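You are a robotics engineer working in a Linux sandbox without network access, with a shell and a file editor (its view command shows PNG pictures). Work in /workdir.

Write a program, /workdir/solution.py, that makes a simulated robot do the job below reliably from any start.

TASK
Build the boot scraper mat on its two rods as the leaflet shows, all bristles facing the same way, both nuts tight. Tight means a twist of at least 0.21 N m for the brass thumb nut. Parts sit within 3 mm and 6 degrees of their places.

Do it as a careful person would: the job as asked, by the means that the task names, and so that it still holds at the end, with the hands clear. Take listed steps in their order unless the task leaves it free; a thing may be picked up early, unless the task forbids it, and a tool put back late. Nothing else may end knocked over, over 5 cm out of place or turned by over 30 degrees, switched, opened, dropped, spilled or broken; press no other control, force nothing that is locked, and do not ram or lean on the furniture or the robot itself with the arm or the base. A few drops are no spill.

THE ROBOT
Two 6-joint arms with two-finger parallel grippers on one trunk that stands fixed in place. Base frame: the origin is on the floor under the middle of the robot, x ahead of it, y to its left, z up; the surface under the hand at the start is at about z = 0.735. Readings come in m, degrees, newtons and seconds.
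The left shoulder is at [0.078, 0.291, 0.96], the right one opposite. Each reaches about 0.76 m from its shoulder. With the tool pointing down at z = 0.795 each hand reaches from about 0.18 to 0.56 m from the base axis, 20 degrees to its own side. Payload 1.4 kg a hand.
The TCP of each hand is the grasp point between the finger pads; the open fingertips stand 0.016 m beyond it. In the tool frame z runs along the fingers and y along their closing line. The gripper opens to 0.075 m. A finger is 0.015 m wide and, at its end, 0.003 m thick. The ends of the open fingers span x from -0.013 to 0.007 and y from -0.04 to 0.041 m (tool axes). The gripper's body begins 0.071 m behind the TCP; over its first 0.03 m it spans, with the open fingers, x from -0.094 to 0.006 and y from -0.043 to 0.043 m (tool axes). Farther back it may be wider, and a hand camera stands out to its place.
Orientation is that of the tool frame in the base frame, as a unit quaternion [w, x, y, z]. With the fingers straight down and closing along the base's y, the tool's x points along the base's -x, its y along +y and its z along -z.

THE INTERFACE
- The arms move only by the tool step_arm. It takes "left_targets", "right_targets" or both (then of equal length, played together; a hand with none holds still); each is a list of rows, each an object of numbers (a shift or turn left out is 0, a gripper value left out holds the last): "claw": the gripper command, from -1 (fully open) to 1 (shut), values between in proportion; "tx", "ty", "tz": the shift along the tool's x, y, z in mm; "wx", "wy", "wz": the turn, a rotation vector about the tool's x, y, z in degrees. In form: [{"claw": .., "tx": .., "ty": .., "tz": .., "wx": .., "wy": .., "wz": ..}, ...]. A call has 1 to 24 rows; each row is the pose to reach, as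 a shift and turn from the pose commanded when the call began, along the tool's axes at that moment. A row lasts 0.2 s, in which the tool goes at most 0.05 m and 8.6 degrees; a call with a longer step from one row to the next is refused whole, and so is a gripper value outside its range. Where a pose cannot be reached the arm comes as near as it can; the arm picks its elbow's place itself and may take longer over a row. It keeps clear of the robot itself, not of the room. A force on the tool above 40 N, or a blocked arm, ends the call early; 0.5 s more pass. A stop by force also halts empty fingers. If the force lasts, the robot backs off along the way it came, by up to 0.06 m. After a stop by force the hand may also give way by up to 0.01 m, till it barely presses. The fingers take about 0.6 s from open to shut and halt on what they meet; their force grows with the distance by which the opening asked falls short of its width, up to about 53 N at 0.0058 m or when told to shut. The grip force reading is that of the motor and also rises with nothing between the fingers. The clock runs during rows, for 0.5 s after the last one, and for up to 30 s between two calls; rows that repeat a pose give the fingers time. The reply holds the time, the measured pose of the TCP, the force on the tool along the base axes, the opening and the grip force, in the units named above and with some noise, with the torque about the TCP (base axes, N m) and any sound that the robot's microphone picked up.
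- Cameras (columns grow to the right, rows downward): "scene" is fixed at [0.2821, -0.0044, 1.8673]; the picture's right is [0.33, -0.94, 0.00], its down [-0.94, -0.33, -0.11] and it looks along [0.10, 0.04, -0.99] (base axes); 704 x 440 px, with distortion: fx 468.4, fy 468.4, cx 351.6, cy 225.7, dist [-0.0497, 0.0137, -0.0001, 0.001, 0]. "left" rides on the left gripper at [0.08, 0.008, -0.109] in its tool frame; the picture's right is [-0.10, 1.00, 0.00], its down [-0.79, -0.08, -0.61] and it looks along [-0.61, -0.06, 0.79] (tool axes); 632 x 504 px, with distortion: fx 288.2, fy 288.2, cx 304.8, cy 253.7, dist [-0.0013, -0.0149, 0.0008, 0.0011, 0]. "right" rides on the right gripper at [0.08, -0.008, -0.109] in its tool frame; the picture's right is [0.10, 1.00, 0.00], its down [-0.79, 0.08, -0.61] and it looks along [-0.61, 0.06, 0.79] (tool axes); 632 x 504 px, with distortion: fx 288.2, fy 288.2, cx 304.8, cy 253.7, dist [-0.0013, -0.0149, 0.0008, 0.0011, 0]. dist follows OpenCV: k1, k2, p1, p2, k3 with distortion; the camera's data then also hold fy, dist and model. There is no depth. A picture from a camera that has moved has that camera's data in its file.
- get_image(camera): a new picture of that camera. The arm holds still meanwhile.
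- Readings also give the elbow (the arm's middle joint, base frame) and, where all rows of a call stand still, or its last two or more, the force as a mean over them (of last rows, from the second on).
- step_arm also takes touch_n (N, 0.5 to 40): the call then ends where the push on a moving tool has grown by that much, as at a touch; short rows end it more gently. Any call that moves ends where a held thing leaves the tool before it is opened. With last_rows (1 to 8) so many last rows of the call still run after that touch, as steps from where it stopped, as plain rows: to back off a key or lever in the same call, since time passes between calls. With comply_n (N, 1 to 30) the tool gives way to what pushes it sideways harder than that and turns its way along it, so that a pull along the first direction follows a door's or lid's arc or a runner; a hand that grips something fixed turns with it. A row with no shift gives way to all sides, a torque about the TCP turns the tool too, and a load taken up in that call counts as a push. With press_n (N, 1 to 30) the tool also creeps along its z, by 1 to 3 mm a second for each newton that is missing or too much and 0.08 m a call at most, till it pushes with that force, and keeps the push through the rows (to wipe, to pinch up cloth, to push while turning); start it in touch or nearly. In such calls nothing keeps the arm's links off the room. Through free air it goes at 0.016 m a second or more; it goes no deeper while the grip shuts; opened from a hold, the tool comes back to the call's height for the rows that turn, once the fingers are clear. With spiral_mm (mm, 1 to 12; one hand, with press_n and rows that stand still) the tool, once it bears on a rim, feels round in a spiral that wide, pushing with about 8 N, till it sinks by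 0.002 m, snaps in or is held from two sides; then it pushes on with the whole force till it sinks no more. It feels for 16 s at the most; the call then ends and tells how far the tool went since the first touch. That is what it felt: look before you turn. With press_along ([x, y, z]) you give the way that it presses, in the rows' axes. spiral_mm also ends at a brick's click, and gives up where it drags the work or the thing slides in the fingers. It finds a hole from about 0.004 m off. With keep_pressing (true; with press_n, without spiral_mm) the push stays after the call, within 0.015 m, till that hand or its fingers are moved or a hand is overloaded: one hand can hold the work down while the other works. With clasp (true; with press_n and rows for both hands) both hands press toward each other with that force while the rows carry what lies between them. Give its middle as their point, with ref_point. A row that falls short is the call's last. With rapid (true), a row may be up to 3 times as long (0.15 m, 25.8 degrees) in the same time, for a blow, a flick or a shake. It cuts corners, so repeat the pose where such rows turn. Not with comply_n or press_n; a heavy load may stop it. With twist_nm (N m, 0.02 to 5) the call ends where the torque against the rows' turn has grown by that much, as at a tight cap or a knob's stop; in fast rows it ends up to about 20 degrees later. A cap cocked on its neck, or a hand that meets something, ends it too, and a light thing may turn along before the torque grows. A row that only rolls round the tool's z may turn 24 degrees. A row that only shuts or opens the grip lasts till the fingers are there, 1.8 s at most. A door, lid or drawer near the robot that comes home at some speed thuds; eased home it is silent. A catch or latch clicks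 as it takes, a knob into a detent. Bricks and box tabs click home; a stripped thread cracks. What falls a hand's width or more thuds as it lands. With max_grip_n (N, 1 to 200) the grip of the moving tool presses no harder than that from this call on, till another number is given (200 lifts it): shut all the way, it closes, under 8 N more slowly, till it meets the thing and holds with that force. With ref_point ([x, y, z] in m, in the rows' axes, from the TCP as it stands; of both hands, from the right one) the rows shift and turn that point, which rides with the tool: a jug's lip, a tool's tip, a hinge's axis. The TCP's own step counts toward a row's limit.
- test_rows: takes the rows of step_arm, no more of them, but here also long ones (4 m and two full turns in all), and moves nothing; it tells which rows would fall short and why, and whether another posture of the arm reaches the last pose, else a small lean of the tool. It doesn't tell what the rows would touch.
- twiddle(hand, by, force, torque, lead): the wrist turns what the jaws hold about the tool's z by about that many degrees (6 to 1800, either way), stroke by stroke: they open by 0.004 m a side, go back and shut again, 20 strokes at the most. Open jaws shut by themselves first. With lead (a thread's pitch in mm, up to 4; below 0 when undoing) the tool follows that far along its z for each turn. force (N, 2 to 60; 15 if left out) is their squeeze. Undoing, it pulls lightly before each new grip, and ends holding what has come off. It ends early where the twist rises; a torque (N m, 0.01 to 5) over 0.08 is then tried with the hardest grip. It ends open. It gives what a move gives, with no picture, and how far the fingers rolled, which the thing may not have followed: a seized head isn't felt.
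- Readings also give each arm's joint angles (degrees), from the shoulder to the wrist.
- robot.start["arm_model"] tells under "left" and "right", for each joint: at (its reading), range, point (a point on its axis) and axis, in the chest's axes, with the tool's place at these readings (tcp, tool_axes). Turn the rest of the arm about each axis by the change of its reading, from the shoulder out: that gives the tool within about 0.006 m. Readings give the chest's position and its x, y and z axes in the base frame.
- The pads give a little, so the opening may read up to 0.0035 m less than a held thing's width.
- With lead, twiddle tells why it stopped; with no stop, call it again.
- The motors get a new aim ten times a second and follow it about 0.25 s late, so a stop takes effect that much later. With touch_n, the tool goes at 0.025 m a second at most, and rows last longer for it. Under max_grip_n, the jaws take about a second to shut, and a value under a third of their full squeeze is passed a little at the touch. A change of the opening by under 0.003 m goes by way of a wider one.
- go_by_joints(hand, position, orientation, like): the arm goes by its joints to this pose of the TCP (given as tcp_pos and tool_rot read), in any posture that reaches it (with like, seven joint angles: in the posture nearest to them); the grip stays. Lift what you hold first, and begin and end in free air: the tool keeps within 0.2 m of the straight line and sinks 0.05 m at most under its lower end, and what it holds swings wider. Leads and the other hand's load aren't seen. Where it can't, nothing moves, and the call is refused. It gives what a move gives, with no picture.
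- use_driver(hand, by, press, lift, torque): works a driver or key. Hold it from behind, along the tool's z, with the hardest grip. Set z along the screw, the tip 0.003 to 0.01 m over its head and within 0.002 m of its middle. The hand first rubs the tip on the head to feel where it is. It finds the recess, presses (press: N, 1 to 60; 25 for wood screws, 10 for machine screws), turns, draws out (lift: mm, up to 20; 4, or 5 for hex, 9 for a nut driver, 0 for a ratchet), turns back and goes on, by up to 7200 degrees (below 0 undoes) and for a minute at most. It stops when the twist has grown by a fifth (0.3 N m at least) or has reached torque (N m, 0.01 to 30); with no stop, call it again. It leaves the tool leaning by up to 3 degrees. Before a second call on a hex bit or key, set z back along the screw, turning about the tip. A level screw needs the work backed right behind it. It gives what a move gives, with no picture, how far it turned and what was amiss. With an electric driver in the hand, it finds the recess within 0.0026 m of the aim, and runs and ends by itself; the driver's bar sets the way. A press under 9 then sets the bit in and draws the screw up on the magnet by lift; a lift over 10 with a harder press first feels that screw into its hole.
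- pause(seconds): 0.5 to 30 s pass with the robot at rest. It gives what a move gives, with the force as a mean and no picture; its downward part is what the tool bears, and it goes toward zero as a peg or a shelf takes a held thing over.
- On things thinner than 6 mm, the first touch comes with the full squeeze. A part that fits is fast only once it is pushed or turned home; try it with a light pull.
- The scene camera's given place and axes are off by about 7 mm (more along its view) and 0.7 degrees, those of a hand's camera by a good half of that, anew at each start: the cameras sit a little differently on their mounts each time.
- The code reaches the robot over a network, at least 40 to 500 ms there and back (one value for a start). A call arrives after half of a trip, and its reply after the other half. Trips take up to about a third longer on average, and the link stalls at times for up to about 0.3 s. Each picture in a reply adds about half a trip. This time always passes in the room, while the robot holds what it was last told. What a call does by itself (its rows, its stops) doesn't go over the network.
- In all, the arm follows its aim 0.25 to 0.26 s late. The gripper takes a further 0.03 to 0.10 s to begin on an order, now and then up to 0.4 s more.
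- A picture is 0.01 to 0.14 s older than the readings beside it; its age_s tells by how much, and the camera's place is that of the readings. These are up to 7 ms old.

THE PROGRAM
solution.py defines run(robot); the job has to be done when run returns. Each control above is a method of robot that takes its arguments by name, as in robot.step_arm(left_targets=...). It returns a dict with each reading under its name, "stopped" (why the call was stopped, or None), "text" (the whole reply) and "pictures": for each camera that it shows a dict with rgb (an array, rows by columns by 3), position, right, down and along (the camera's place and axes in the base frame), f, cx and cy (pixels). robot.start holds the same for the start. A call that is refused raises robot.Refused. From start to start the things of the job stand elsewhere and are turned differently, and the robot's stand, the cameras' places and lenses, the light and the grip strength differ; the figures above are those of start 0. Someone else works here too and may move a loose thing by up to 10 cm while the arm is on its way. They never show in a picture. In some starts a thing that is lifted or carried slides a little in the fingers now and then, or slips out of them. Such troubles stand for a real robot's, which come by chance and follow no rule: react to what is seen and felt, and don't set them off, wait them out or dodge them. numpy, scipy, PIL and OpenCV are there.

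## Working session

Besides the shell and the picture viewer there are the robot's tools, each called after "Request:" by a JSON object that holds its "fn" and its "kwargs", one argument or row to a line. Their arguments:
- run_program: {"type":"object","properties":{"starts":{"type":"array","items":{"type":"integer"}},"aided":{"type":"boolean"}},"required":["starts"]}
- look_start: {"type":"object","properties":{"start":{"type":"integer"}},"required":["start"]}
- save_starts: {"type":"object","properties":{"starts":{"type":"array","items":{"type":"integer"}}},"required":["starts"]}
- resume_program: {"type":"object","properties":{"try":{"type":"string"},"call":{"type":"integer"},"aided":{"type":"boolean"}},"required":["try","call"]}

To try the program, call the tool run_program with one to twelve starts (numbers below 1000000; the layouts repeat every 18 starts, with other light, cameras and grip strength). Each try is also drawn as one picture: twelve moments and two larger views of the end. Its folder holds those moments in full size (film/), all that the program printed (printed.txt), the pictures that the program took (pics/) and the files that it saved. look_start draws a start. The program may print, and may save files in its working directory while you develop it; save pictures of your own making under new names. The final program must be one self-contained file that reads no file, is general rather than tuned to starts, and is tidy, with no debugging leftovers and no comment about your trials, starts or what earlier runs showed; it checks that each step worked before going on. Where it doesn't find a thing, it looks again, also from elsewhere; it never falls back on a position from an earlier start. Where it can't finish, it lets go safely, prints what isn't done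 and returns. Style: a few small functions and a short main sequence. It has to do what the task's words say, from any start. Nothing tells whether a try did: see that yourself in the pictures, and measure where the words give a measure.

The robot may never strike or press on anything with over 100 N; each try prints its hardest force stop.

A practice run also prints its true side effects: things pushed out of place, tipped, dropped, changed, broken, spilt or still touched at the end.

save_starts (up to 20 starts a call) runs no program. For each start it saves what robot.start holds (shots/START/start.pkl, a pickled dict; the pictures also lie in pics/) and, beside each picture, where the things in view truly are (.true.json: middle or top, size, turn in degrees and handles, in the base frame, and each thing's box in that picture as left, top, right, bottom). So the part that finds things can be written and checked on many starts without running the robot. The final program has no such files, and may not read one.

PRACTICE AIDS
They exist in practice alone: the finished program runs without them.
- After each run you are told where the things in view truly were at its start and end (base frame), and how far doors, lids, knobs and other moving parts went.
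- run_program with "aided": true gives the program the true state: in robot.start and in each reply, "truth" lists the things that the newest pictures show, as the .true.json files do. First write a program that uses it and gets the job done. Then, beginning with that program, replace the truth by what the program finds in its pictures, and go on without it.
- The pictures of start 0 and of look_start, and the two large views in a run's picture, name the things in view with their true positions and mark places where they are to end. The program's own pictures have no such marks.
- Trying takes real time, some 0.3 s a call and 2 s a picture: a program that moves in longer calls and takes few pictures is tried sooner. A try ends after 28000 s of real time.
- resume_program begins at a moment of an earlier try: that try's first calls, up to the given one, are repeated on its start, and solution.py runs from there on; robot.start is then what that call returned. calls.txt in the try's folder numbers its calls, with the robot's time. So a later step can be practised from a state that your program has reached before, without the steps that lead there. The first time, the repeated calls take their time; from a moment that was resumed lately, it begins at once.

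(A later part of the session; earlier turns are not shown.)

```bash
cd /workdir && cat src/d_parts.py src/g_survey.py
```

```text
# ---------------------------------------------------------------- the parts

Kind = namedtuple('Kind', 'name count shape height width long waist bite sink caught release')

HOLE = 0.0045
SLAT = Kind('slat', 3, [BASE] + [Round((0, y, 0.0174), HOLE, 0, '') for y in (ROD_Y, -ROD_Y)], 0.018, 0.036, True, 0.011, 0.008, 0.016, 0.007, 0.025)
BAR = Kind('bristle bar', 3, [Box((0.0047, 0, 0.011), (0.0133, 0.1346, 0.0109), 'light'),
                              Box((-0.018, 0, 0.0108), (0.0094, 0.1313, 0.0085), 'coir')]
           + [Round((0, y, 0.0219), HOLE, 0, '') for y in (ROD_Y, -ROD_Y)], 0.022, 0.046, True, 0.012, 0.009, 0.018, 0.007, 0.029)
SPACER = Kind('spacer', 8, [Round((0, 0, 0.0078), 0.01175, 0.0074, 'black'), Round((0, 0, 0.0155), HOLE, 0, '')],
              0.016, 0.024, False, 0.0095, 0.007, 0.012, 0.006, 0.04)
WASHER = Kind('washer', 2, [Round((0, 0, 0.001), 0.01175, 0.001, 'any'), Round((0, 0, 0.002), 0.0043, 0, '')],
              0.002, 0.024, False, 0.001, 0.006, 0.007, 0.004, 0.04)
NUT = Kind('nut', 2, [Round((0, 0, 0.0096), 0.0145, 0.005, 'brass'), Round((0, 0, 0.0023), 0.008, 0.0023, 'brass'),
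                      Round((0, 0, 0.015), 0.0038, 0, '')], 0.015, 0.0295, False, 0.01, 0.0065, 0.012, 0.002, 0.046)
KINDS = (BAR, SLAT, SPACER, NUT, WASHER)
TOPPLE = shift(z=SPACER.width / 2) @ turn(1, 90) @ shift(z=-SPACER.height / 2)
CRADLE = [BASE] + RAILS + STOPS


class Part:
    """A part, with its pose: the origin is under its middle, a long part lies along y, bristles to -x."""

    def __init__(self, kind, pose):
        self.kind, self.pose, self.placed = kind, pose, False

    def blocks(self):
        return blocks_of(self.kind.shape, self.pose)

    def holes(self, pose=None):
        """The lower mouths of its holes, as it is or in that pose."""
        return place(self.pose if pose is None else pose, np.array([(0, ROD_Y, 0), (0, -ROD_Y, 0)]) * self.kind.long)

    def at_rods(self):
        return (norm(abs(self.holes()[:, :2]) - (0, ROD_Y), axis=1) < 0.012).all()

    def toppled(self):
        return self.pose[2, 2] < 0.7

    def off_peg(self):
        return self.kind is WASHER and self.pose[2, 3] < PEG_TOP / 2

    def fallen(self):
        return self.toppled() or self.off_peg()

    def overlaps(self, others):
        taken = blocks_of(CRADLE) + [block for other in others for block in other.blocks()]
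        return gap_to_blocks(place_balls(self.pose, self.balls()), taken) < -0.45 * min(self.kind.height, 0.012)

    def balls(self):
        """Balls that fill it, in its own frame."""
        if self.kind.long:
            middle = 0.018 - self.kind.width / 2
            return np.vstack([beads((middle + x, -0.125, self.kind.height / 2), (middle + x, 0.125, self.kind.height / 2),
                                    self.kind.height / 2, 14) for x in np.array([-0.5, 0.5]) * (self.kind.width - self.kind.height)])
        radius = min(self.kind.height / 2, 0.006)
        rim = place(turn(2, np.arange(0, 360, 45)), np.array([[self.kind.width / 2 - radius, 0, self.kind.height / 2]]))[:, 0]
        return np.c_[rim, np.full(8, radius)]


def ground_under(point):
    """The height of what lies under a point: a peg, the board or the table; in front, they end together."""
    if min(norm(point[:2] - peg.middle[:2]) for peg in PEGS) < 0.008:
        return PEG_TOP
    x, y = point[:2] - BOARD.middle[:2]
    return 0.0 if x < BOARD.half[0] and abs(y) < BOARD.half[1] else TABLE_Z


def resting(kind, pose, bias=0.0):
    """The pose with which a part lies at that place; a long one may tip over the board's edge, the sooner for bias."""
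    level = shift(*pose[:2, 3]) @ turn(2, heading(pose))
    if not kind.long:
        return shift(z=ground_under(pose[:3, 3])) @ level
    middle, half = kind.shape[0][:2]
    sole = np.array(list(product(np.linspace(-half[0], half[0], 5), np.linspace(-half[1], half[1], 28), [0])))
    ground = [ground_under(point) for point in place(level @ shift(middle[0]), sole)]
    height, across, along = linprog([1, bias, 0], -np.c_[np.ones(len(sole)), sole[:, :2]], np.negative(ground), bounds=(None, None)).x
    return level @ shift(middle[0], 0, height) @ turn(1, -np.degrees(across)) @ turn(0, np.degrees(along)) @ shift(-middle[0])


def fit_lying(views, kind, guess):
    """Fits a part that lies within about a centimetre of the guess."""
    if not kind.long:
        return locate(views, kind.shape, guess, doubt(0.003, 0.0005, 0.5, 0), (4, 2), 4)
    rough, fine = np.diag([0.008, 0.008, 0.003, 1.5, 3, 3]), np.diag([0.004, 0.004, 0.001, 0.7, 2, 2])
    fits = []
    for attempt, bias in enumerate((-0.006, 0.006, 0.006, -0.006, 0, 0)):
        if attempt < 2 or max(fit.support for fit in fits) < 0.7:
            pose = search(blind(views, attempt % 2), kind.shape, resting(kind, guess, bias), rough, (5, 3, 2), 0.2 * attempt, 150)
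            fits.append(refine(views, kind.shape, resting(kind, pose, bias), fine, pose))
    return best_fit(fits)


def best_views(views, kind, pose, count):
    """The views that show most of a part."""
    def worth(view):
        edge, pixel = view.edges(kind.shape, pose)
        return (edge.weight / pixel).sum() * (1 + unit(view.eye - pose[:3, 3])[2])
    return sorted(views, key=worth, reverse=True)[:count]


def candidates(views, kind, count):
    """Fits of a part at the places where one may lie, the likeliest first."""
    yaws = np.arange(0, 360 if kind is BAR else 180, 5) if kind.long else [0]
    shape = [kind.shape[0]._replace(colour='steel')] if kind is WASHER else kind.shape
    guesses = [shift(*peg.middle) for peg in PEGS if kind is WASHER]
    for guess in guesses + likely_places(top_view(views), shape, yaws, count + (4 if kind.long else 12)):
        guess = resting(kind, guess)
        near = best_views(views, kind, guess, 4)
        fit = fit_lying(near, kind, guess)
        if kind is SPACER and fit.support < 0.7 and fit.contrast > 0.3:
            fit = best_fit([fit] + [locate(near, shape, guess @ turn(2, yaw) @ TOPPLE, np.diag([0.0005, 0.003, 0.003, 12, 0.5, 0.5]), (4, 2), 2)
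                                    for yaw in range(0, 180, 30)])
        yield fit


def find_parts(views, kind, count, known):
    """Finds up to count parts of a kind that lie about, apart from the known parts.

    A fit has to be borne out better for a part that has fallen, and less well for a washer on its peg."""
    margins, parts = {}, []
    for fit in candidates(views, kind, count):
        DEBUG(kind.name, round(fit.merit, 2), round(fit.contrast, 2), round(fit.support, 2), round(fit.weakest, 2), fit.shown.round(), STEP(fit.pose))
        new = Part(kind, fit.pose)
        margin = min(fit.support, fit.weakest + 0.17) - (0.66 if new.fallen() else 0.5 if kind is WASHER else 0.55)
        if margin > 0 and fit.contrast > 0.1 and fit.shown.sum() > 20:
            margins[new], parts = margin, []
            for part in sorted(margins, key=margins.get, reverse=True):
                if len(parts) < count and not part.overlaps(known + parts):
                    parts.append(part)
            if len(parts) == count and (kind is WASHER or margins[parts[-1]] > 0.15):
                break
    return parts


# ---------------------------------------------------------------- getting to know the place

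SURVEY_TARGETS = ((0, 0, 0.05), (-0.15, 0.12, 0), (0.06, 0.1, 0), (0, -0.05, 0.1), (-0.05, 0.33, 0), (-0.04, 0.48, 0))


def find_fixture(cell, arm):
    """Looks for the base slat in its cradle, and gives the arm's model its first sighting."""
    home, found = arm.joints, []
    for swing in (0, -15, 20, -30, 40):
        arm.follow(home + [swing * arm.model.side, 0, 0, 0, 0, 0])
        view = cell.snap(arm)
        spread, view.spread = view.spread, EXACT
        for guess, attempts in zip(likely_places(top_view([view]), CRADLE, np.arange(-12, 13, 3), 3), (20, 4, 4)):
            fit = locate([view], FIXTURE, guess, spread, (14, 8, 4, 2), attempts, narrowed(spread, doubt(0.008, 0.014, 10, 4)))
            DEBUG('fixture', arm.name, round(fit.support, 2), round(fit.contrast, 2), fit.shown.round(), STEP(fit.pose))
            found.append((fit.merit * min(fit.shown[0] / 150, 1), fit, view))
            if found[-1][0] > 0.45:
                break
        merit, fit, view = max(found, key=lambda entry: entry[0], default=(0, None, None))
        if merit > 0.45:
            break
    if merit < 0.3:
        raise Failed('the base slat with its rods was not found')
    SHOW('first', [view], FIXTURE, fit.pose)
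    arm.model.fixture = arm.model.fixture @ shift(*fit.pose[:2, 3])
    arm.model.learn(view.shot.read, view.pose, fit)
    arm.white = view.corrected(fit, 0).board_colour()
    return view


def survey(cell):
    """Views of the whole board and the table beside it, from both hands."""
    for arm in cell.arms:
        cell.park(arm.other)
        for x, y, z in SURVEY_TARGETS:
            yield from cell.look_down(arm, np.array([x, y * arm.model.side, z]))


def calibrate(cell):
    """Lifts the hands, learns where both arms truly are, and gives the views taken meanwhile."""
    for arm in cell.arms:
        arm.follow(arm.joints + [0, -10, 0, 0, 0, 0])
    shots = [find_fixture(cell, arm).shot for arm in cell.arms]
    while min(len(arm.model.sightings) for arm in cell.arms) < 4:
        if len(shots) > 30:
            raise Failed('the cameras do not see the base slat well enough')
        shots += [view.shot for view in survey(cell)] or shots
    for arm in cell.arms:
        arm.model.learn_mount([shot.picture for shot in shots if shot.arm is arm])
    cell.keep_out = []
    return [cell.fix(cell.view_of(shot), learn=False) for shot in shots[-14:]]


def take_stock(cell, views):
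    """Replaces the loose parts by those that the views show."""
    views = list(views)
    cell.parts = [part for part in cell.parts if part.at_rods() or cell.holder(part)]
    for kind in KINDS:
        missing = kind.count - sum(part.kind is kind for part in cell.parts)
        if missing:
            cell.parts += find_parts([view.behind(cell.screens()) for view in views], kind, missing, cell.parts)
    DEBUG('stock', [(kind.name, len(cell.loose(kind))) for kind in KINDS]); VIEWS('stock', views)
```

```bash
cd /workdir && cat src/h_pick.py src/m_main.py tmp/z1.py
```

```text
# ---------------------------------------------------------------- picking up and putting down

Grasp = namedtuple('Grasp', 'merit arm part grip opening')

PAD_REAR = np.array([(0.007, 0, 0.016), (0.007, 0, -0.02)])
PAD_FRONT = np.array([(0.007, 0, 0.016), (-0.004, 0, 0.016), (-0.02, 0, 0), (-0.039, 0, -0.02)])
ABOVE, HOVER = 0.075, 0.035
YAWS = np.arange(-180, 180, 10)
BACK = shift(z=-0.055)
GENTLE, HARD = 12, 200


def pinch(kind, lean):
    """The tool in the frame of a part that it holds from above, by the part's waist."""
    tool = pointing(0, lean)
    edges = [place(tool, edge) for edge in (PAD_REAR, PAD_FRONT)]
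    height = edges[1][:, 2].min() + kind.bite
    rear, front = (np.interp(height, edge[:, 2], edge[:, 0]) for edge in edges)
    return shift(-rear - min((front - rear) / 2, 0.009), 0, kind.waist - height) @ tool


def raised(tools, height):
    """Tool poses taken off a part: straight up, or along the fingers where the hand leans back."""
    poses = np.array(tools)
    poses[..., :3, 3] += height * np.where(poses[..., 2:3, 0] > 0.15, -poses[..., :3, 2], [0, 0, 1])
    return poses


def top_grips(part, leans=(-28, -15, 0, 15, 25, 36, 44), tilts=(0, 9, -9, 16, -16)):
    """Tool poses, in the part's frame, for taking it from above: a long one beside its middle, a round one from any
    side, and if need be with one finger higher than the other."""
    kind = part.kind
    if kind.long:
        return np.array([shift(0.018 - kind.width / 2, y) @ turn(2, yaw) @ pinch(kind, lean)
                         for y in (-0.1, -0.08, -0.06, 0.06, 0.08, 0.1) for yaw in (90, -90) for lean in (-15, 0, 15, 30)])
    if part.off_peg():
        kind, tilts = kind._replace(bite=kind.waist), [0]
    return np.vstack([turn(2, YAWS) @ shift(z=kind.waist + max(0.00037 * abs(tilt) - 0.002, 0)) @ turn(0, tilt)
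                      @ shift(z=-kind.waist) @ pinch(kind, lean) for lean in leans for tilt in tilts])


def reach_merit(cell, arm, tools, heights, **options):
    """For each tool pose, raised by each of the heights: the least gap, capped by the joints' room; below 0 if out of reach."""
    merits = np.full(len(tools), 0.06)
    for height in heights:
        joints = arm.model.solve(raised(tools, height))
        room = arm.model.room(joints)
        merits[room < 5] = -1
        alive = merits > 0
        if alive.any():
            gaps = cell.gaps(arm, joints[alive], alone=True, **options)
            merits[alive] = np.minimum(merits[alive], np.minimum(gaps, room[alive] / 2000))
    return merits


def rate_grips(cell, arm, part, grips):
    """The grasps of a lying part that the arm can make with these grips, the best first; after mishaps chance has a say."""
    grasps, tools = [], part.pose @ grips
    costs = (0.004 * np.maximum(tools[:, 2, 0], 0) + 0.008 * abs(tools[:, 2, 1]) + 0.008 * abs(tools[:, 2, 0]) * part.off_peg()
             + RNG.uniform(0, 0.001 * min(cell.mishaps, 3), len(grips)))
    for play, penalty in ((0.018, 0), (0.01, 0.003)):
        opening = part.kind.width + play
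        merits = reach_merit(cell, arm, tools, (0.005, 0.025, 0.05, ABOVE), opening=opening, cargo=NOTHING, without=[part])
        grasps += [Grasp(min(merit, 0.007) + 0.1 * merit - penalty - cost, arm, part, grip, opening)
                   for merit, cost, grip in zip(merits, costs, grips) if merit > 0.002]
        if len(grasps) > 3:
            break
    return sorted(grasps, key=lambda grasp: -grasp.merit)


def all_grasps(cell, parts, **options):
    grasps = [grasp for arm, part in product(cell.arms, parts) for grasp in rate_grips(cell, arm, part, top_grips(part, **options))]
    return sorted(grasps, key=lambda grasp: -grasp.merit)


def seeming_pose(cell, arm, part):
    """Where a lying part seems to be from the arm that hovers over it."""
    view = cell.snap(arm).behind(cell.screens(part)).but(spread=EXACT)
    VIEWS('lying', [view], part.kind.name, part.pose)
    shape = part.kind.shape + [PEGS[0]._replace(middle=(0, 0, -PEG_TOP / 2))] * (ground_under(part.pose[:3, 3]) > 0)
    spread = (np.diag([0.002, 0.002, 0.0015, 0.7, 1, 0.7]) if part.kind.long else
              doubt(0.0018, 0.0015, 3 if part.toppled() else 0.7, 0))
    fit = locate([view], shape, part.pose, spread, (5, 3, 2), 4)
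    if fit.support < 0.65 or fit.weakest < 0.5:
        fit = best_fit([fit, locate([view], shape, part.pose, spread @ doubt(2, 1.5, 1, 1), (8, 5, 3, 2), 6)])
    DEBUG('lying', part.kind.name, round(fit.contrast, 2), round(fit.support, 2), round(fit.weakest, 2), fit.shown, STEP(inv(part.pose) @ fit.pose))
    SHOW('lying', [view], shape, fit.pose, 0.15 if part.kind.long else 0.04)
    if fit.shown[0] < 8:
        return part.pose
    if fit.support < 0.5 or fit.weakest < 0.4 or fit.contrast < 0.1 or norm((fit.pose - part.pose)[:3, 3]) > 0.011:
        raise Lost(f'a {part.kind.name} is not where it was')
    return fit.pose


def close_on(arm, part, width, gently=False):
    """Shuts the fingers on a part and tells whether they hold it."""
    for force in (GENTLE, HARD) if gently else (HARD,):
        arm.open(0, max_grip_n=force)
        DEBUG('closed', part.kind.name, arm.opening, arm.reply[arm.name + '_grasp_force'])
    if not width - 0.006 < arm.opening < width + 0.003:
        return False
    arm.load, arm.hold, arm.width = part, inv(arm.tool) @ part.pose, arm.opening
    return True


def withdraw(arm, opening, step=BACK):
    """Lets go and moves the hand away by a step along its own axes."""
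    arm.load, arm.sag = None, np.zeros(6)
    arm.open(opening, max_grip_n=HARD)
    arm.follow(arm.way_to(arm.tool @ step), metres=0.012)


def upward(arm, height=ABOVE):
    """The step, along the tool's axes, that lifts the hand."""
    return inv(arm.tool) @ raised(arm.tool, height)


def pick(cell, grasp):
    _, arm, part, grip, opening = grasp
    DEBUG('pick', arm.name, part.kind.name, round(grasp.merit * 1e3, 1), STEP(part.pose), 'tool z', (part.pose @ grip)[:3, 2].round(2), opening)
    arm.open(opening)
    above = arm.model.solve(raised(part.pose @ grip, ABOVE))
    cell.make_room(arm, np.array([above, arm.model.solve(part.pose @ grip)]))
    cell.travel(arm, above)
    arm.settle(arm.way_to(raised(part.pose @ grip, HOVER)), 0.003)
    part.pose = seeming_pose(cell, arm, part)
    tool = shift(z=-0.004 if part.off_peg() else -0.001) @ part.pose @ grip
    stopped = arm.settle(arm.way_to(tool), 0.002, metres=0.01)
    DEBUG('at grasp', STEP(inv(part.pose @ grip) @ arm.tool), 'dz', ((arm.tool - part.pose @ grip)[2, 3] * 1e3).round(1))
    if stopped or not close_on(arm, part, part.kind.width, gently=abs(tool[2, 1]) > 0.1):
        withdraw(arm, opening, upward(arm))
        raise Lost(f'a {part.kind.name} was not grasped')
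    arm.hold = shift(y=-(arm.hold @ grip)[1, 3]) @ arm.hold
    arm.follow(arm.way_to(arm.tool @ upward(arm)), metres=0.015)


def parted(kind, grip):
    """How far the fingers open to let go of a part on the board."""
    return kind.height + 0.008 if abs(grip[2, 1]) > 0.7 else kind.width + 0.018


def clear_places(cell, part):
    """Poses on the board at which a part lies clear of everything, the handiest first; a washer belongs on a peg."""
    if part.kind is WASHER:
        poses = np.vstack([shift(*peg.middle[:2], PEG_TOP) @ turn(2, YAWS) for peg in PEGS])
        return poses[gap_to_blocks(place_balls(poses, part.balls()), cell.screens(part)) > 0.004]
    count = 12000 if part.kind.long else 4000
    poses = turn(2, RNG.uniform(-180, 180, count))
    poses[:, :2, 3] = RNG.uniform((-0.2, -0.4), (0.12, 0.4), (count, 2))
    balls = place_balls(poses, part.balls())
    on_board = (abs(balls[..., :2] - BOARD.middle[:2]) < np.subtract(BOARD.half[:2], 0.018)).all((1, 2))
    gaps = gap_to_blocks(balls, cell.screens(part) + blocks_of(PEGS + [stack_to(ROD_TOP, 0.035)]))
    costs = norm(poses[:, :2, 3] - (-0.11, 0), axis=1) - 5 * np.minimum(gaps, 0.04) + (gaps < 0.015)
    return poses[[k for k in np.argsort(costs) if on_board[k] and gaps[k] > 0.007][:600]]


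def free_spots(cell, arm, part, grip):
    """The clear places at which the arm can put a part down with this grip."""
    poses = clear_places(cell, part)
    if not len(poses):
        return poses
    merits = reach_merit(cell, arm, poses @ grip, (0.006, 0.03, ABOVE), opening=parted(part.kind, grip), cargo=NOTHING, without=[part])
    return poses[merits > 0.004]


def put_down(cell, arm, pose):
    """Brings the part in the arm's hand to that pose on the board and lets go."""
    part, tool = arm.load, pose @ inv(arm.hold)
    above = arm.model.solve(raised(tool, ABOVE))
    cell.make_room(arm, np.array([above, arm.model.solve(tool)]))
    cell.travel(arm, above)
    if arm.settle(arm.way_to(raised(tool, 0.02)), 0.003):
        raise Failed(f'the {arm.name} arm was stopped on its way down')
    arm.follow(arm.way_to(shift(z=-0.003) @ tool), metres=0.007)
    DEBUG('put down', STEP(pose), STEP(inv(pose) @ part.pose))
    part.pose, arm.load = resting(part.kind, part.pose), None
    withdraw(arm, parted(part.kind, tool), BACK if abs(tool[2, 1]) > 0.7 else upward(arm))


def set_aside(cell, arm):
    """Lays what the arm holds on a free spot; a long part that is held from the front goes down on its far edge."""
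    tilt = shift(0.018) @ turn(1, 40 * (abs(arm.hold[1, 2]) > 0.7)) @ shift(-0.018)
    spots = free_spots(cell, arm, arm.load, tilt @ inv(arm.hold))
    if not len(spots):
        raise Failed(f'there is no room for the {arm.load.kind.name} on the board')
    put_down(cell, arm, spots[0] @ tilt)


def stand_up(cell, part):
    """Takes a spacer that lies on its side, and sets it down rocked so far that it falls onto its end."""
    middle = np.array([0, 0, SPACER.height / 2, 1])
    for first, second in ((44, -15), (-15, 44), (36, -15), (-15, 36), (25, -28)):
        grips = inv(TOPPLE) @ turn(2, [0, 180]) @ pinch(SPACER._replace(waist=SPACER.width / 2), first)
        for grasp in sorted((grasp for arm in cell.arms for grasp in rate_grips(cell, arm, part, grips)), key=lambda grasp: -grasp.merit):
            rocked = shift(z=0.0135) @ pointing(0, second) @ shift(*-(inv(grasp.grip) @ middle)[:3])
            for spot in free_spots(cell, grasp.arm, part, rocked)[:1]:
                pick(cell, grasp)
                grasp.arm.hold = inv(rocked)
                put_down(cell, grasp.arm, spot)
                return True
    return False


def relocate(cell, parts, suits=bool):
    """Moves one of the parts to a free spot that suits and tells which; None if there is no way to."""
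    grasps = all_grasps(cell, parts)
    for grasp in grasps[:1] + [grasps[k] for k in RNG.permutation(len(grasps))[:5]]:
        spots = free_spots(cell, grasp.arm, grasp.part, grasp.grip)
        for rank in thinned(len(spots), 15):
            if suits(Part(grasp.part.kind, spots[rank])):
                pick(cell, grasp)
                put_down(cell, grasp.arm, spots[rank])
                return grasp.part
    return None


def rescue_small_parts(cell):
    """Moves away the small parts that the finished stack would shut in."""
    def can_take(part, **options):
        cell.keep_out = [stack_to(ROD_TOP)]
        grasps = all_grasps(cell, [part], **options)
        cell.keep_out = []
        return grasps and grasps[0].merit > 0.005

    shut_in = [part for part in cell.ready(SPACER) + cell.ready(NUT) if (abs(part.pose[:2, 3]) < (0.13, 0.2)).all() and not can_take(part)]
    while moved := relocate(cell, shut_in, lambda moved: can_take(moved, leans=[36], tilts=[0])):
        shut_in.remove(moved)


# ---------------------------------------------------------------- the job

LAYERS = (BAR, SPACER, SLAT, SPACER, BAR, SPACER, SLAT, SPACER, BAR, SLAT, WASHER, NUT)
ROD_LEANS = (0, 15, 30, 36, 42)
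MOST_MISHAPS = 10


def seats():
    """The leaflet's steps: each part's kind and the pose in which it is to end."""
    height = BASE_TOP
    for kind in LAYERS:
        for y in (0,) if kind.long else (ROD_Y, -ROD_Y):
            yield kind, shift(0, y, height)
        height += kind.height


def best_yaw(cell, arm, kind, seat, grip):
    """The turn with which a round part best goes onto its rod in this grip, and its cost."""
    costs = rod_costs(cell, arm, kind, seat, turn(2, YAWS) @ grip)
    return YAWS[costs.argmin()], costs.min()


def round_planner(cell, kind, seat):
    """A function that gives the best grasp among some round parts for getting one to that seat, or None.

    Parts behind the stack and near it go first."""
    costs = {(arm, lean): best_yaw(cell, arm, kind, seat, pinch(kind, lean))[1] for arm, lean in product(cell.arms, ROD_LEANS)}

    def plan(parts):
        choices = [(cost - 12 * grasp.merit - 0.2 * part.pose[0, 3], grasp)
                   for (arm, lean), cost in costs.items() if np.isfinite(cost)
                   for part in parts for grasp in rate_grips(cell, arm, part, top_grips(part, [lean], [0]))[:1]]
        return min(choices, key=lambda choice: choice[0], default=(0, None))[1]
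    return plan


def fetch(cell, kind, seat):
    """Picks up a part for that seat, after laying it elsewhere if it lies badly, and gives that part."""
    if not cell.ready(kind):
        raise Lost(f'no {kind.name} is seen')
    plan = (long_planner if kind.long else round_planner)(cell, kind, seat)
    grasp = plan(cell.ready(kind))
    if grasp is None and relocate(cell, cell.ready(kind), lambda moved: plan([moved])):
        grasp = plan(cell.ready(kind))
    if grasp is None:
        raise Lost(f'no {kind.name} can be taken')
    pick(cell, grasp)
    return grasp.part


def put_on_rods(cell, arm, seat):
    """Takes the part in the arm's hand onto the rods and down them."""
    kind, yaw = arm.load.kind, 0
    if not kind.long:
        arm.hold = arm.hold @ turn(2, np.degrees(np.arctan2(-arm.hold[1, 0], arm.hold[1, 1])))
        yaw = best_yaw(cell, arm, kind, seat, inv(arm.hold))[0]
    elif abs(arm.hold[1, 2]) < 0.7:
        hand_over(cell, arm, seat)
        arm = arm.other
    thread(cell, arm, seat, yaw)
    slide_down(cell, arm, seat)


def mount(cell, kind, seat):
    """Gets a part of that kind onto that seat, going on from wherever an earlier attempt ended."""
    part = next((part for part in cell.loose(kind) if cell.holder(part) or part.at_rods()), None)
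    part = part or fetch(cell, kind, seat)
    if cell.holder(part):
        put_on_rods(cell, cell.holder(part), seat)
    elif kind is NUT:
        find_on_rods(cell, part, seat)
    if kind is NUT:
        CHECKPOINT(cell, 'nut')
        screw_down(cell, part, seat)
    for _ in range(4):
        if find_on_rods(cell, part, seat):
            part.pose, part.placed = seat, True
            return
        if kind.long:
            press_down(cell, part, seat)
    raise Failed(f'the {kind.name} does not come down to its place')


def get_clear(cell, arm):
    """Backs a hand off from whatever it is near, by the freest way; a held part comes straight up off the rods."""
    if cell.gaps(arm, arm.joints[None])[0] < 0.008:
        tools = [arm.tool @ step for step in (upward(arm, 0.04), BACK, upward(arm, 0.03) @ BACK)]
        if arm.load and arm.load.at_rods():
            tools = [shift(z=ROD_TOP + 0.025 - arm.load.pose[2, 3]) @ arm.tool]
        ways = [way for way in map(arm.way_to, tools) if (arm.model.room(way) > 0).all()]
        if ways:
            arm.follow(max(ways, key=lambda way: cell.gaps(arm, way).mean()), metres=0.01)


def restock(cell):
    """Looks everything over anew, and puts right what has fallen."""
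    take_stock(cell, survey(cell))
    righted = [stand_up(cell, part) for part in cell.lying(SPACER) if part.toppled()]
    righted += [relocate(cell, [part]) for part in cell.lying(WASHER) if part.off_peg()]
    if any(righted):
        take_stock(cell, survey(cell))
    rescue_small_parts(cell)


def persist(cell, step, *arguments):
    """Does a step of the job. After a mishap it gets clear, looks again if a part is lost, and tries anew;
    after every third one it first lays down what it holds."""
    lost = False
    for cell.mishaps in range(MOST_MISHAPS + 1):
        try:
            for arm in cell.arms:
                get_clear(cell, arm)
                if arm.load and (lost or cell.mishaps % 3 == 0):
                    set_aside(cell, arm)
            if lost:
                restock(cell)
            lost = False
            return step(cell, *arguments)
        except Failed as failure:
            DEBUG('FAILED', failure); print(STATE['calls'], round(STATE['t']), failure)
            lost = lost or isinstance(failure, Lost)
            if cell.mishaps == MOST_MISHAPS:
                raise


def leave(cell):
    """Lays down what the hands still hold, and takes them away from the work."""
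    for arm in cell.arms:
        with suppress(Failed):
            get_clear(cell, arm)
            if arm.load:
                set_aside(cell, arm)
        with suppress(Failed):
            cell.park(arm)


def build(cell, todo):
    while todo:
        CHECKPOINT(cell, f'before {todo[0][0].name} {todo[0][1][1:3, 3]}')
        persist(cell, mount, *todo[0])
        todo.pop(0)


def run(robot):
    cell, todo = Cell(COUNTED(robot)), list(seats())
    try:
        take_stock(cell, calibrate(cell))
        persist(cell, rescue_small_parts)
        build(cell, todo)
    except Failed as failure:
        print('Not done:', failure, len(todo))
    leave(cell)
    print('end', STATE['calls'], round(STATE['t']), round(time.time() - STATE['t0']))
```

```bash
cd /workdir && cat src/i_thread.py src/j_long.py src/k_nut.py
```

```text
# ---------------------------------------------------------------- onto the rods

OVER_TIP = 0.007
TIPS = [Round((0, rod.middle[1], ROD_TOP - 0.0205), ROD_RADIUS, 0.02, 'any') for rod in RODS]


def over_rod(seat, height=OVER_TIP):
    return shift(*seat[:2, 3], ROD_TOP + height)


def looseness(kind, reach):
    """How far a part's pose may be off if its points may be off by reach."""
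    return np.diag([reach, reach * (1 + kind.long), reach, (1200 - 700 * kind.long) * reach, 1200 * reach, 500 * reach * kind.long + 1e-6])


def lowest_heights(cell, arm, kind, seat, grips):
    """For each grip: how near to its seat the hand can bring a part from over the rods; infinity if not even onto them."""
    top = ROD_TOP - seat[2, 3]
    options = dict(opening=kind.release, cargo=NOTHING)
    heights = np.full(len(grips), np.inf)
    going = np.flatnonzero(reach_merit(cell, arm, seat @ grips, (top + 0.035, top + 0.015), **options) > 0.003)
    for height in np.linspace(top - kind.sink, 0, int(top / 0.008) + 1):
        for step in (np.eye(4), BACK):
            merits = reach_merit(cell, arm, seat @ grips[going] @ step, [height], **options) if len(going) else np.zeros(0)
            going = going[merits > (0.005 if height < top - kind.sink else 0)]
        heights[going] = height
    return heights


def rod_costs(cell, arm, kind, seat, grips):
    """How awkward it is to put a part on the rods with each grip: by the way left to slide, and by a cramped arm."""
    joints = arm.model.solve(over_rod(seat) @ grips)
    costs = 0.3 * lowest_heights(cell, arm, kind, seat, grips) + 0.0002 * abs(joints[:, 4])
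    return np.nan_to_num(costs + 0.004 * np.maximum(16 - arm.model.room(joints), 0), nan=np.inf, posinf=np.inf)


def watch(cell, arm, part, pose, helper=None, elsewhere=False):
    """Puts the arm's camera where it best tells a part's pose, alone or along with a helper's view."""
    joints, cameras = cell.viewpoints(arm, pose[:3, 3], 0.15 + 0.05 * part.kind.long, 0.4)
    joints, cameras = np.vstack([arm.joints, joints[:1200]]), np.vstack([[arm.tool @ arm.model.mount], cameras[:1200]])
    moved = norm((cameras - cameras[0])[:, :3, 3], axis=1) >= 0.08 * (elsewhere or cell.mishaps > 0)
    free = np.flatnonzero(moved & (cell.gaps(arm, joints) > 0.022))[:120]
    other, loose, landmarks = np.vstack(arm.other.balls()), looseness(part.kind, 0.004), cell.landmarks()[-12:] + RODS

    def left(view):
        aim = view.behind(blocks_of(part.kind.shape, pose) + cell.part_blocks(part)).foresee(landmarks, np.eye(4), doubt(0.001, 0.001, 0.15, 0.15))
        return widened(view.behind(cell.screens(part)).foresee(part.kind.shape, pose, loose), carried(pose, aim))

    known, costs = loose if helper is None else left(helper), []
    for k in free:
        alone = left(arm.view.but(pose=cameras[k], balls=np.vstack([other, arm.balls(joints[k])[1]])))
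        both, alone = (norm(spread, axis=1) @ [1, 1, 0.3, 3e-4, 3e-4, 1.6e-3] for spread in (narrowed(alone, known), alone))
        costs.append((both + 0.3 * alone) * (1 + 0.001 * norm(joints[k] - arm.joints)))
    for k in free[np.argsort(costs)[:8]]:
        path = cell.route(arm, joints[k])
        if path is not None:
            DEBUG('watch', arm.name, len(free), k, round(costs[list(free).index(k)] * 1e3, 2), (cameras[k, :3, 3] - pose[:3, 3]).round(2), joints[k].round())
            return cell.drive(arm, path) if k else None
    raise Failed(f'the {arm.name} arm has no place to watch from')


def look_at_rods(cell, arm):
    """A view whose camera is placed by the ends of the rods, as far as they show."""
    view = cell.look(arm)
    screened = view.behind([block for part in cell.parts for block in part.blocks()]).but(spread=EXACT)
    fit = refine([screened], TIPS, np.eye(4), view.spread, spans=(2, 1.5))
    DEBUG('rods', round(fit.support, 2), fit.shown, STEP(fit.pose))
    return view.corrected(fit, 0.0001) if fit.support > 0.5 else view


def measure_held(cell, arm, reach, look=look_at_rods):
    """Finds the held part with both cameras, within about reach of where it should be, and notes how it is held."""
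    part = arm.load
    views = [look(cell, eye).behind(cell.screens(part)) for eye in (arm, arm.other)]
    part.pose = arm.tool @ arm.hold
    VIEWS('held', views, part.kind.name, part.pose)
    fits = []
    for reach, widths in ((reach, (3, 2)), (0.008, (8, 5, 3, 2))):
        fits.append(locate(views, part.kind.shape, part.pose, looseness(part.kind, reach), widths, 5))
        fit = best_fit(fits)
        DEBUG('held', part.kind.name, round(fit.contrast, 2), (fit.met / (fit.shown + 1)).round(2), round(fit.weakest, 2), fit.shown.round(), STEP(inv(part.pose) @ fit.pose),
              'sd', (norm(fit.spread, axis=1) * MM).round(1), 'tilt', np.degrees(fit.pose[:2, 2]).round(1))
        SHOW('held', views, part.kind.shape, fit.pose, 0.16 if part.kind.long else 0.04)
        seen = fit.support > 0.45 and (fit.met > 0.35 * fit.shown - 2).all() and fit.weakest > 0.36 * part.kind.long
        if seen and fit.weakest > 0.5:
            break
    if not seen:
        raise Failed(f'the {part.kind.name} is not seen in the hand')
    part.pose, arm.hold = fit.pose, inv(arm.tool) @ fit.pose


def upright(part, pose):
    """That pose, turned as the part is if that does not matter."""
    return pose if part.kind.long else pose @ turn(2, heading(part.pose))


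def offset_from(part, goal):
    """How far the mouths of a part's holes are from those of the goal pose, across the rods."""
    return norm((part.holes() - part.holes(goal))[:, :2], axis=1).max()


def line_up(cell, arm, over):
    """Brings the held part to a pose over the rods' ends, as both cameras see it."""
    part = arm.load
    for attempt in range(6):
        measure_held(cell, arm, 0.0015 if attempt else 0.003)
        goal = upright(part, over)
        DEBUG('offset', round(offset_from(part, goal) * 1e3, 1), STEP(inv(goal) @ part.pose))
        level = abs(part.pose[2, :2]).max() < 0.035 and abs(part.pose[2, 3] - goal[2, 3]) < 0.004
        if attempt and level and offset_from(part, goal) < 0.001 + 0.00015 * attempt:
            break
        arm.settle(arm.way_to(goal @ inv(arm.hold))[-1], 0.001)
    return goal


def dip(arm, goal, depth):
    """Lowers the held part to that depth below the rods' ends.

    It begins with the shoulder alone: at this height that is straight down, and the other joints stay put."""
    radius = norm((inv(arm.model.stand) @ arm.load.pose)[:2, 3]) - 0.02
    entered = arm.read[1] + np.degrees((arm.load.pose[2, 3] - ROD_TOP + 0.005) / radius)
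    for _ in range(3):
        if arm.read[1] < entered - 0.12:
            arm.send(arm.aim + np.outer(np.linspace(0.25, 1, 4), [0, entered + 0.25 - arm.read[1], 0, 0, 0, 0]))
    DEBUG('entered', STEP(inv(goal) @ arm.load.pose))
    if arm.load.pose[2, 3] > ROD_TOP - depth + 0.002:
        arm.follow(arm.way_to(shift(z=-OVER_TIP - depth) @ goal @ inv(arm.hold))[-1], metres=0.003)


def thread(cell, arm, seat, yaw):
    """Carries the held part over the rods, turned by yaw, and dips it onto them until it is seen to be on.

    After a miss it aims a little away from the side to which the part slid off."""
    part = arm.load
    cell.travel(arm, arm.model.solve(over_rod(seat, 0.025) @ turn(2, yaw) @ inv(arm.hold)), settle=True)
    watch(cell, arm.other, part, over_rod(seat, 0.015) @ turn(2, yaw), cell.snap(arm))
    aside = np.zeros(2)
    for _ in range(4):
        goal = line_up(cell, arm, shift(*aside) @ over_rod(seat))
        dip(arm, goal, part.kind.sink + 0.003 * (not part.kind.long))
        measure_held(cell, arm, 0.002)
        DEBUG('dipped', STEP(inv(upright(part, over_rod(seat, 0))) @ part.pose))
        if part.holes()[:, 2].max() < ROD_TOP - part.kind.caught and offset_from(part, upright(part, seat)) < 0.003:
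            return
        aside = 0.6 * aside - np.clip(0.4 * (part.pose - seat)[:2, 3], -0.001, 0.001)
        arm.settle(arm.way_to(goal @ inv(arm.hold)), 0.003)
    raise Failed(f'the {part.kind.name} does not go onto its rod')


def slide_down(cell, arm, seat):
    """Lowers a part on the rods as far as the hand can follow, and lets go.

    A long part rides loose between the fingers meanwhile, since it would lock on the rods in a firm grip."""
    part, kind = arm.load, arm.load.kind
    seat, grip = upright(part, seat), inv(arm.hold)
    start = part.pose[2, 3] - seat[2, 3]
    height = min(lowest_heights(cell, arm, kind, seat, grip[None])[0], start)
    way = arm.way_to(shift(z=height) @ seat @ grip, shift(z=start) @ seat @ grip)
    cell.make_room(arm, np.vstack([way, arm.model.solve(shift(z=height) @ seat @ grip @ BACK)]))
    if kind.long:
        arm.open(kind.release)
    if start - height > 0.004:
        arm.follow(way, metres=0.008, touch_n=5)
    DEBUG('lowered', round(height, 3), STEP(inv(seat) @ part.pose))
    withdraw(arm, kind.release)
    part.pose = seat


def find_on_rods(cell, part, seat):
    """Looks for a released part on its rods, first on its seat, then all the way up, and tells if it is seated."""
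    kind, higher = part.kind, []
    arm = min(cell.arms, key=lambda arm: norm((arm.tool - seat)[:3, 3]))
    spread = np.diag([0.0007, 0.0007, 0.0015, 1, 1, 0.3 * kind.long + 1e-6])
    for attempt, eye in enumerate((arm, arm.other) * 2):
        watch(cell, eye, part, seat, elsewhere=attempt > 1)
        views = [cell.look(eye).behind(cell.screens(part))]
        VIEWS('seated', views, kind.name, seat)
        heights = np.arange(0, ROD_TOP - seat[2, 3], 0.004) if attempt else [0]
        fit = best_fit(locate(views, kind.shape, shift(z=height) @ seat, spread, (3, 2), 2) for height in heights)
        DEBUG('seated', kind.name, round(fit.contrast, 2), round(fit.support, 2), round(fit.weakest, 2), fit.shown.round(), STEP(inv(seat) @ fit.pose))
        SHOW('seated', views, kind.shape, fit.pose, 0.16 if kind.long else 0.04)
        if fit.support > 0.5 and fit.merit > 0.15:
            if part.holes(fit.pose)[:, 2].max() < seat[2, 3] + 0.0022:
                return True
            higher.append(fit)
        if len(higher) == 2:
            break
    if not higher:
        cell.parts.remove(part)
        raise Lost(f'the {kind.name} is not seen on its rod')
    part.pose = best_fit(higher).pose
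    return False


def press_down(cell, part, seat):
    """Pushes on the higher end of a long part that sticks on the rods, with the shut fingers."""
    end = np.sign(part.pose[2, 1])
    pokes = np.array([shift(0, end * y, part.kind.height) @ pointing(yaw, lean) @ shift(-0.004, 0, -FINGERTIP)
                      for y in (0.06, 0.04) for lean in (60, 45, 75) for yaw in range(-60, 61, 20)])
    travel = part.pose[2, 3] - seat[2, 3]
    arm, poke, merit = max(((arm, *pair) for arm in cell.arms for pair in zip(pokes, reach_merit(
        cell, arm, seat @ pokes, (travel + 0.02, travel, max(travel - 0.015, 0)), opening=0, cargo=NOTHING, without=[part]))), key=lambda entry: entry[2])
    if merit < 0.003:
        raise Failed(f'the {part.kind.name} sticks on the rods, out of reach')
    arm.open(0, max_grip_n=20)
    cell.travel(arm, arm.model.solve(shift(z=travel + 0.025) @ seat @ poke))
    arm.follow(arm.way_to(shift(z=max(travel - 0.04, -0.015)) @ seat @ poke), metres=0.008, touch_n=12)
    withdraw(arm, 0, upward(arm, 0.03) @ BACK)


# ---------------------------------------------------------------- long parts: from above into a level hand

MEETING_OPENING = 0.055
MEETING_HAND = hand_balls(MEETING_OPENING)


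def side_grips(cell, arm, kind, seat):
    """The grips from the front, one finger on top and one below, that get a long part onto the rods, with their costs."""
    grips = np.array([shift(0.002, 0, kind.height / 2) @ pointing(yaw, 90) @ turn(2, roll) @ shift(z=-0.011)
                      for yaw in range(-40, 41, 5) for roll in (90, -90)])
    grips = grips[gap_to_blocks(place_balls(grips, MEETING_HAND), blocks_of(kind.shape)) > 0.008]
    costs = rod_costs(cell, arm, kind, seat, grips) + 0.012 * abs(grips[:, 1, 2])
    return [(cost, grip) for cost, grip in zip(costs, grips) if np.isfinite(cost)]


def meeting_poses(cell, giver, part, top, side):
    """Poses in which a long part can pass from a grip from above to the other hand's grip from the front, the best first."""
    taker, count = giver.other, 12000
    poses = turn(2, RNG.uniform(-180, 180, count)) @ turn(1, RNG.normal(15, 30, count)) @ turn(0, RNG.normal(0, 25, count))
    poses[:, :3, 3] = place(giver.model.base, RNG.uniform((0.22, -0.25, 0.82), (0.52, 0.25, 1.1), (count, 3)))
    rooms = np.full(count, 20.0)
    for (arm, grip), step in product(((taker, side), (giver, top)), (np.eye(4), BACK)):
        rooms = np.minimum(rooms, arm.model.room(arm.model.solve(poses @ grip @ step)))
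        poses, rooms = poses[rooms > 8], rooms[rooms > 8]
    merits = rooms / 200 - poses[:, 2, 3] + 0.3 * poses[:, 2, 2] - 0.3 * norm(poses[:, :2, 3] - part.pose[:2, 3], axis=1)
    poses, cargo = poses[np.argsort(-merits)[:150]], place_balls(inv(top), part.balls())
    for arm, tool, load in ((giver, top, cargo), (giver, top @ BACK, NOTHING), (taker, side, NOTHING), (taker, side @ BACK, NOTHING)):
        if len(poses):
            poses = poses[cell.gaps(arm, arm.model.solve(poses @ tool), MEETING_OPENING, load, [part], alone=True) > 0.02]

    def apart(pose):
        links, hand = giver.balls(giver.model.solve(pose @ top), MEETING_OPENING, cargo)
        other_links, other_hand = taker.balls(taker.model.solve(pose @ side), MEETING_OPENING)
        return min(gap_to_balls(links, np.vstack([other_links, other_hand])), gap_to_balls(hand, other_links))

    return [pose for pose in poses[:40] if apart(pose) > 0.028]


def plan_meeting(cell, grasps, sides, choice_of=1):
    """The best grasp from above that can be passed on, the part's half turn, the other hand's grip and the meeting's poses."""
    choices = []
    for grasp in grasps:
        for (cost, side), flip in product(sides[grasp.arm.other], (0,) if grasp.part.kind is BAR else (0, 180)):
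            top = turn(2, flip) @ grasp.grip
            apart = gap_to_balls(*(place_balls(grip, MEETING_HAND) for grip in (top, side)))
            if apart > 0.016:
                choices.append((cost - 8 * grasp.merit + 0.6 * abs(top[1, 3]) - 2 * min(apart, 0.028), grasp, flip, side))
    choices.sort(key=lambda choice: choice[0])
    for rank in thinned(len(choices), 60):
        _, grasp, flip, side = choices[rank]
        poses = meeting_poses(cell, grasp.arm, grasp.part, turn(2, flip) @ grasp.grip, side)
        if len(poses) >= choice_of:
            return grasp, flip, side, poses
    return None


def long_planner(cell, kind, seat):
    """A function that gives the best grasp among some long parts for getting one to that seat, or None."""
    sides = {arm: side_grips(cell, arm, kind, seat) for arm in cell.arms}
    return lambda parts: (plan_meeting(cell, all_grasps(cell, parts), sides, 6) or [None])[0]


def hand_over(cell, giver, seat):
    """Passes a long part that is held from above to the other hand."""
    taker, part = giver.other, giver.load
    plan = plan_meeting(cell, [Grasp(0, giver, part, inv(giver.hold), 0)], {taker: side_grips(cell, taker, part.kind, seat)})
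    if plan is None:
        raise Failed(f'the {part.kind.name} cannot be passed to the other hand')
    _, flip, side, poses = plan
    DEBUG('meeting', giver.name, STEP(inv(giver.hold)), flip, STEP(side), len(poses), STEP(poses[0]))
    giver.hold = giver.hold @ turn(2, flip)
    cell.park(taker)
    cell.travel(giver, giver.model.solve(poses[0] @ inv(giver.hold)))
    taker.open(MEETING_OPENING)
    cell.travel(taker, taker.model.solve(part.pose @ side @ BACK), settle=True)
    measure_held(cell, giver, 0.003, Cell.look)
    stopped = taker.follow(taker.way_to(part.pose @ side), metres=0.01)
    DEBUG('at side', STEP(inv(part.pose @ side) @ taker.tool))
    if stopped or not close_on(taker, part, part.kind.height):
        withdraw(taker, MEETING_OPENING)
        raise Failed(f'the other hand did not get hold of the {part.kind.name}')
    withdraw(giver, part.kind.width + 0.025)


# ---------------------------------------------------------------- the nuts

SNUG, TIGHT = 0.17, 0.38
STROKE_STEP, MOST_TURNS = 7.5, 10


def longest_stroke(cell, arm, nut, seat, lean):
    """Tool poses along the longest clockwise stroke that the arm can give a nut with this lean.

    The grip is so deep that it holds the nut all the way down the thread."""
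    grip = shift(0.001, 0, 0.001) @ pointing(0, lean) @ shift(*-PAD_REAR[0])
    tools = seat @ turn(2, np.arange(180, -180, -STROKE_STEP)) @ grip
    free = np.flatnonzero(reach_merit(cell, arm, tools, (0.002, 0.02, 0.045), opening=NUT.release, cargo=NOTHING, without=[nut]) > 0.004)
    run = max(np.split(free, np.flatnonzero(np.diff(free) > 1) + 1), key=len)
    return tools[run[max(len(run) - 17, 0) // 2:][:17]]


def twist(arm, seat):
    """The torque with which the nut resists the hand, about its rod."""
    force, moment = (np.array(arm.reply[arm.name + reading]) for reading in ('_contact_force', '_moment'))
    return (moment + np.cross(arm.tool[:3, 3] - seat[:3, 3], force))[2]


def steps_done(arm, tools):
    """The index of the pose along a stroke that the hand is nearest to."""
    return norm(to_step(inv(tools) @ arm.tool)[:, 3:], axis=1).argmin()


def tighten(arm, seat, tools):
    """Turns the nut on through these poses in small steps until it is tight, and gives the torque reached."""
    twists = [twist(arm, seat)] * 2
    for joints in paced(arm.model.solve(tools), 1, STROKE_STEP / 1.5):
        arm.follow(joints)
        twists.append(twist(arm, seat))
        DEBUG('tighten', round(heading(arm.load.pose), 1), round(twists[-1], 2))
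        if np.mean(twists[-3:]) > TIGHT:
            break
    return np.mean(twists[-3:])


def screw_down(cell, nut, seat):
    """Turns a nut that is on its rod down stroke by stroke until it is tight."""
    arm, tools = max(((arm, longest_stroke(cell, arm, nut, seat, lean)) for arm, lean in product(cell.arms, (36, 43, 50, 56))),
                     key=lambda choice: len(choice[1]))
    DEBUG('strokes', arm.name, len(tools), STEP(tools[0]) if len(tools) else None)
    if len(tools) < 4:
        raise Failed('the nut is out of reach')
    way, pushing = arm.model.solve(tools), arm.model.solve(shift(z=-0.004) @ tools)
    arm.open(NUT.release)
    cell.make_room(arm, way)
    cell.travel(arm, arm.model.solve(raised(tools[0], 0.04)), settle=True)
    back, torque = arm.way_to(tools[0]), 0
    for _ in range(int(MOST_TURNS * 360 / STROKE_STEP / (len(tools) - 1))):
        arm.settle(back, 0.002, degrees=8.2)
        if not close_on(arm, nut, NUT.width):
            break
        if torque < SNUG:
            arm.follow(np.vstack([pushing[1:-1], way[-1]]), degrees=8.2, twist_nm=0.2)
            torque = twist(arm, seat)
        DEBUG('stroke', round(torque, 2), STEP(inv(tools[-1]) @ arm.tool))
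        if torque >= SNUG or arm.reply['stopped']:
            torque = tighten(arm, seat, tools[steps_done(arm, tools):])
        if torque > TIGHT:
            break
        arm.load = None
        arm.open(NUT.release)
        back = way[steps_done(arm, tools)::-1]
    withdraw(arm, NUT.release, upward(arm, 0.04))
    if torque <= TIGHT:
        raise Failed('the nut does not get tight')
```

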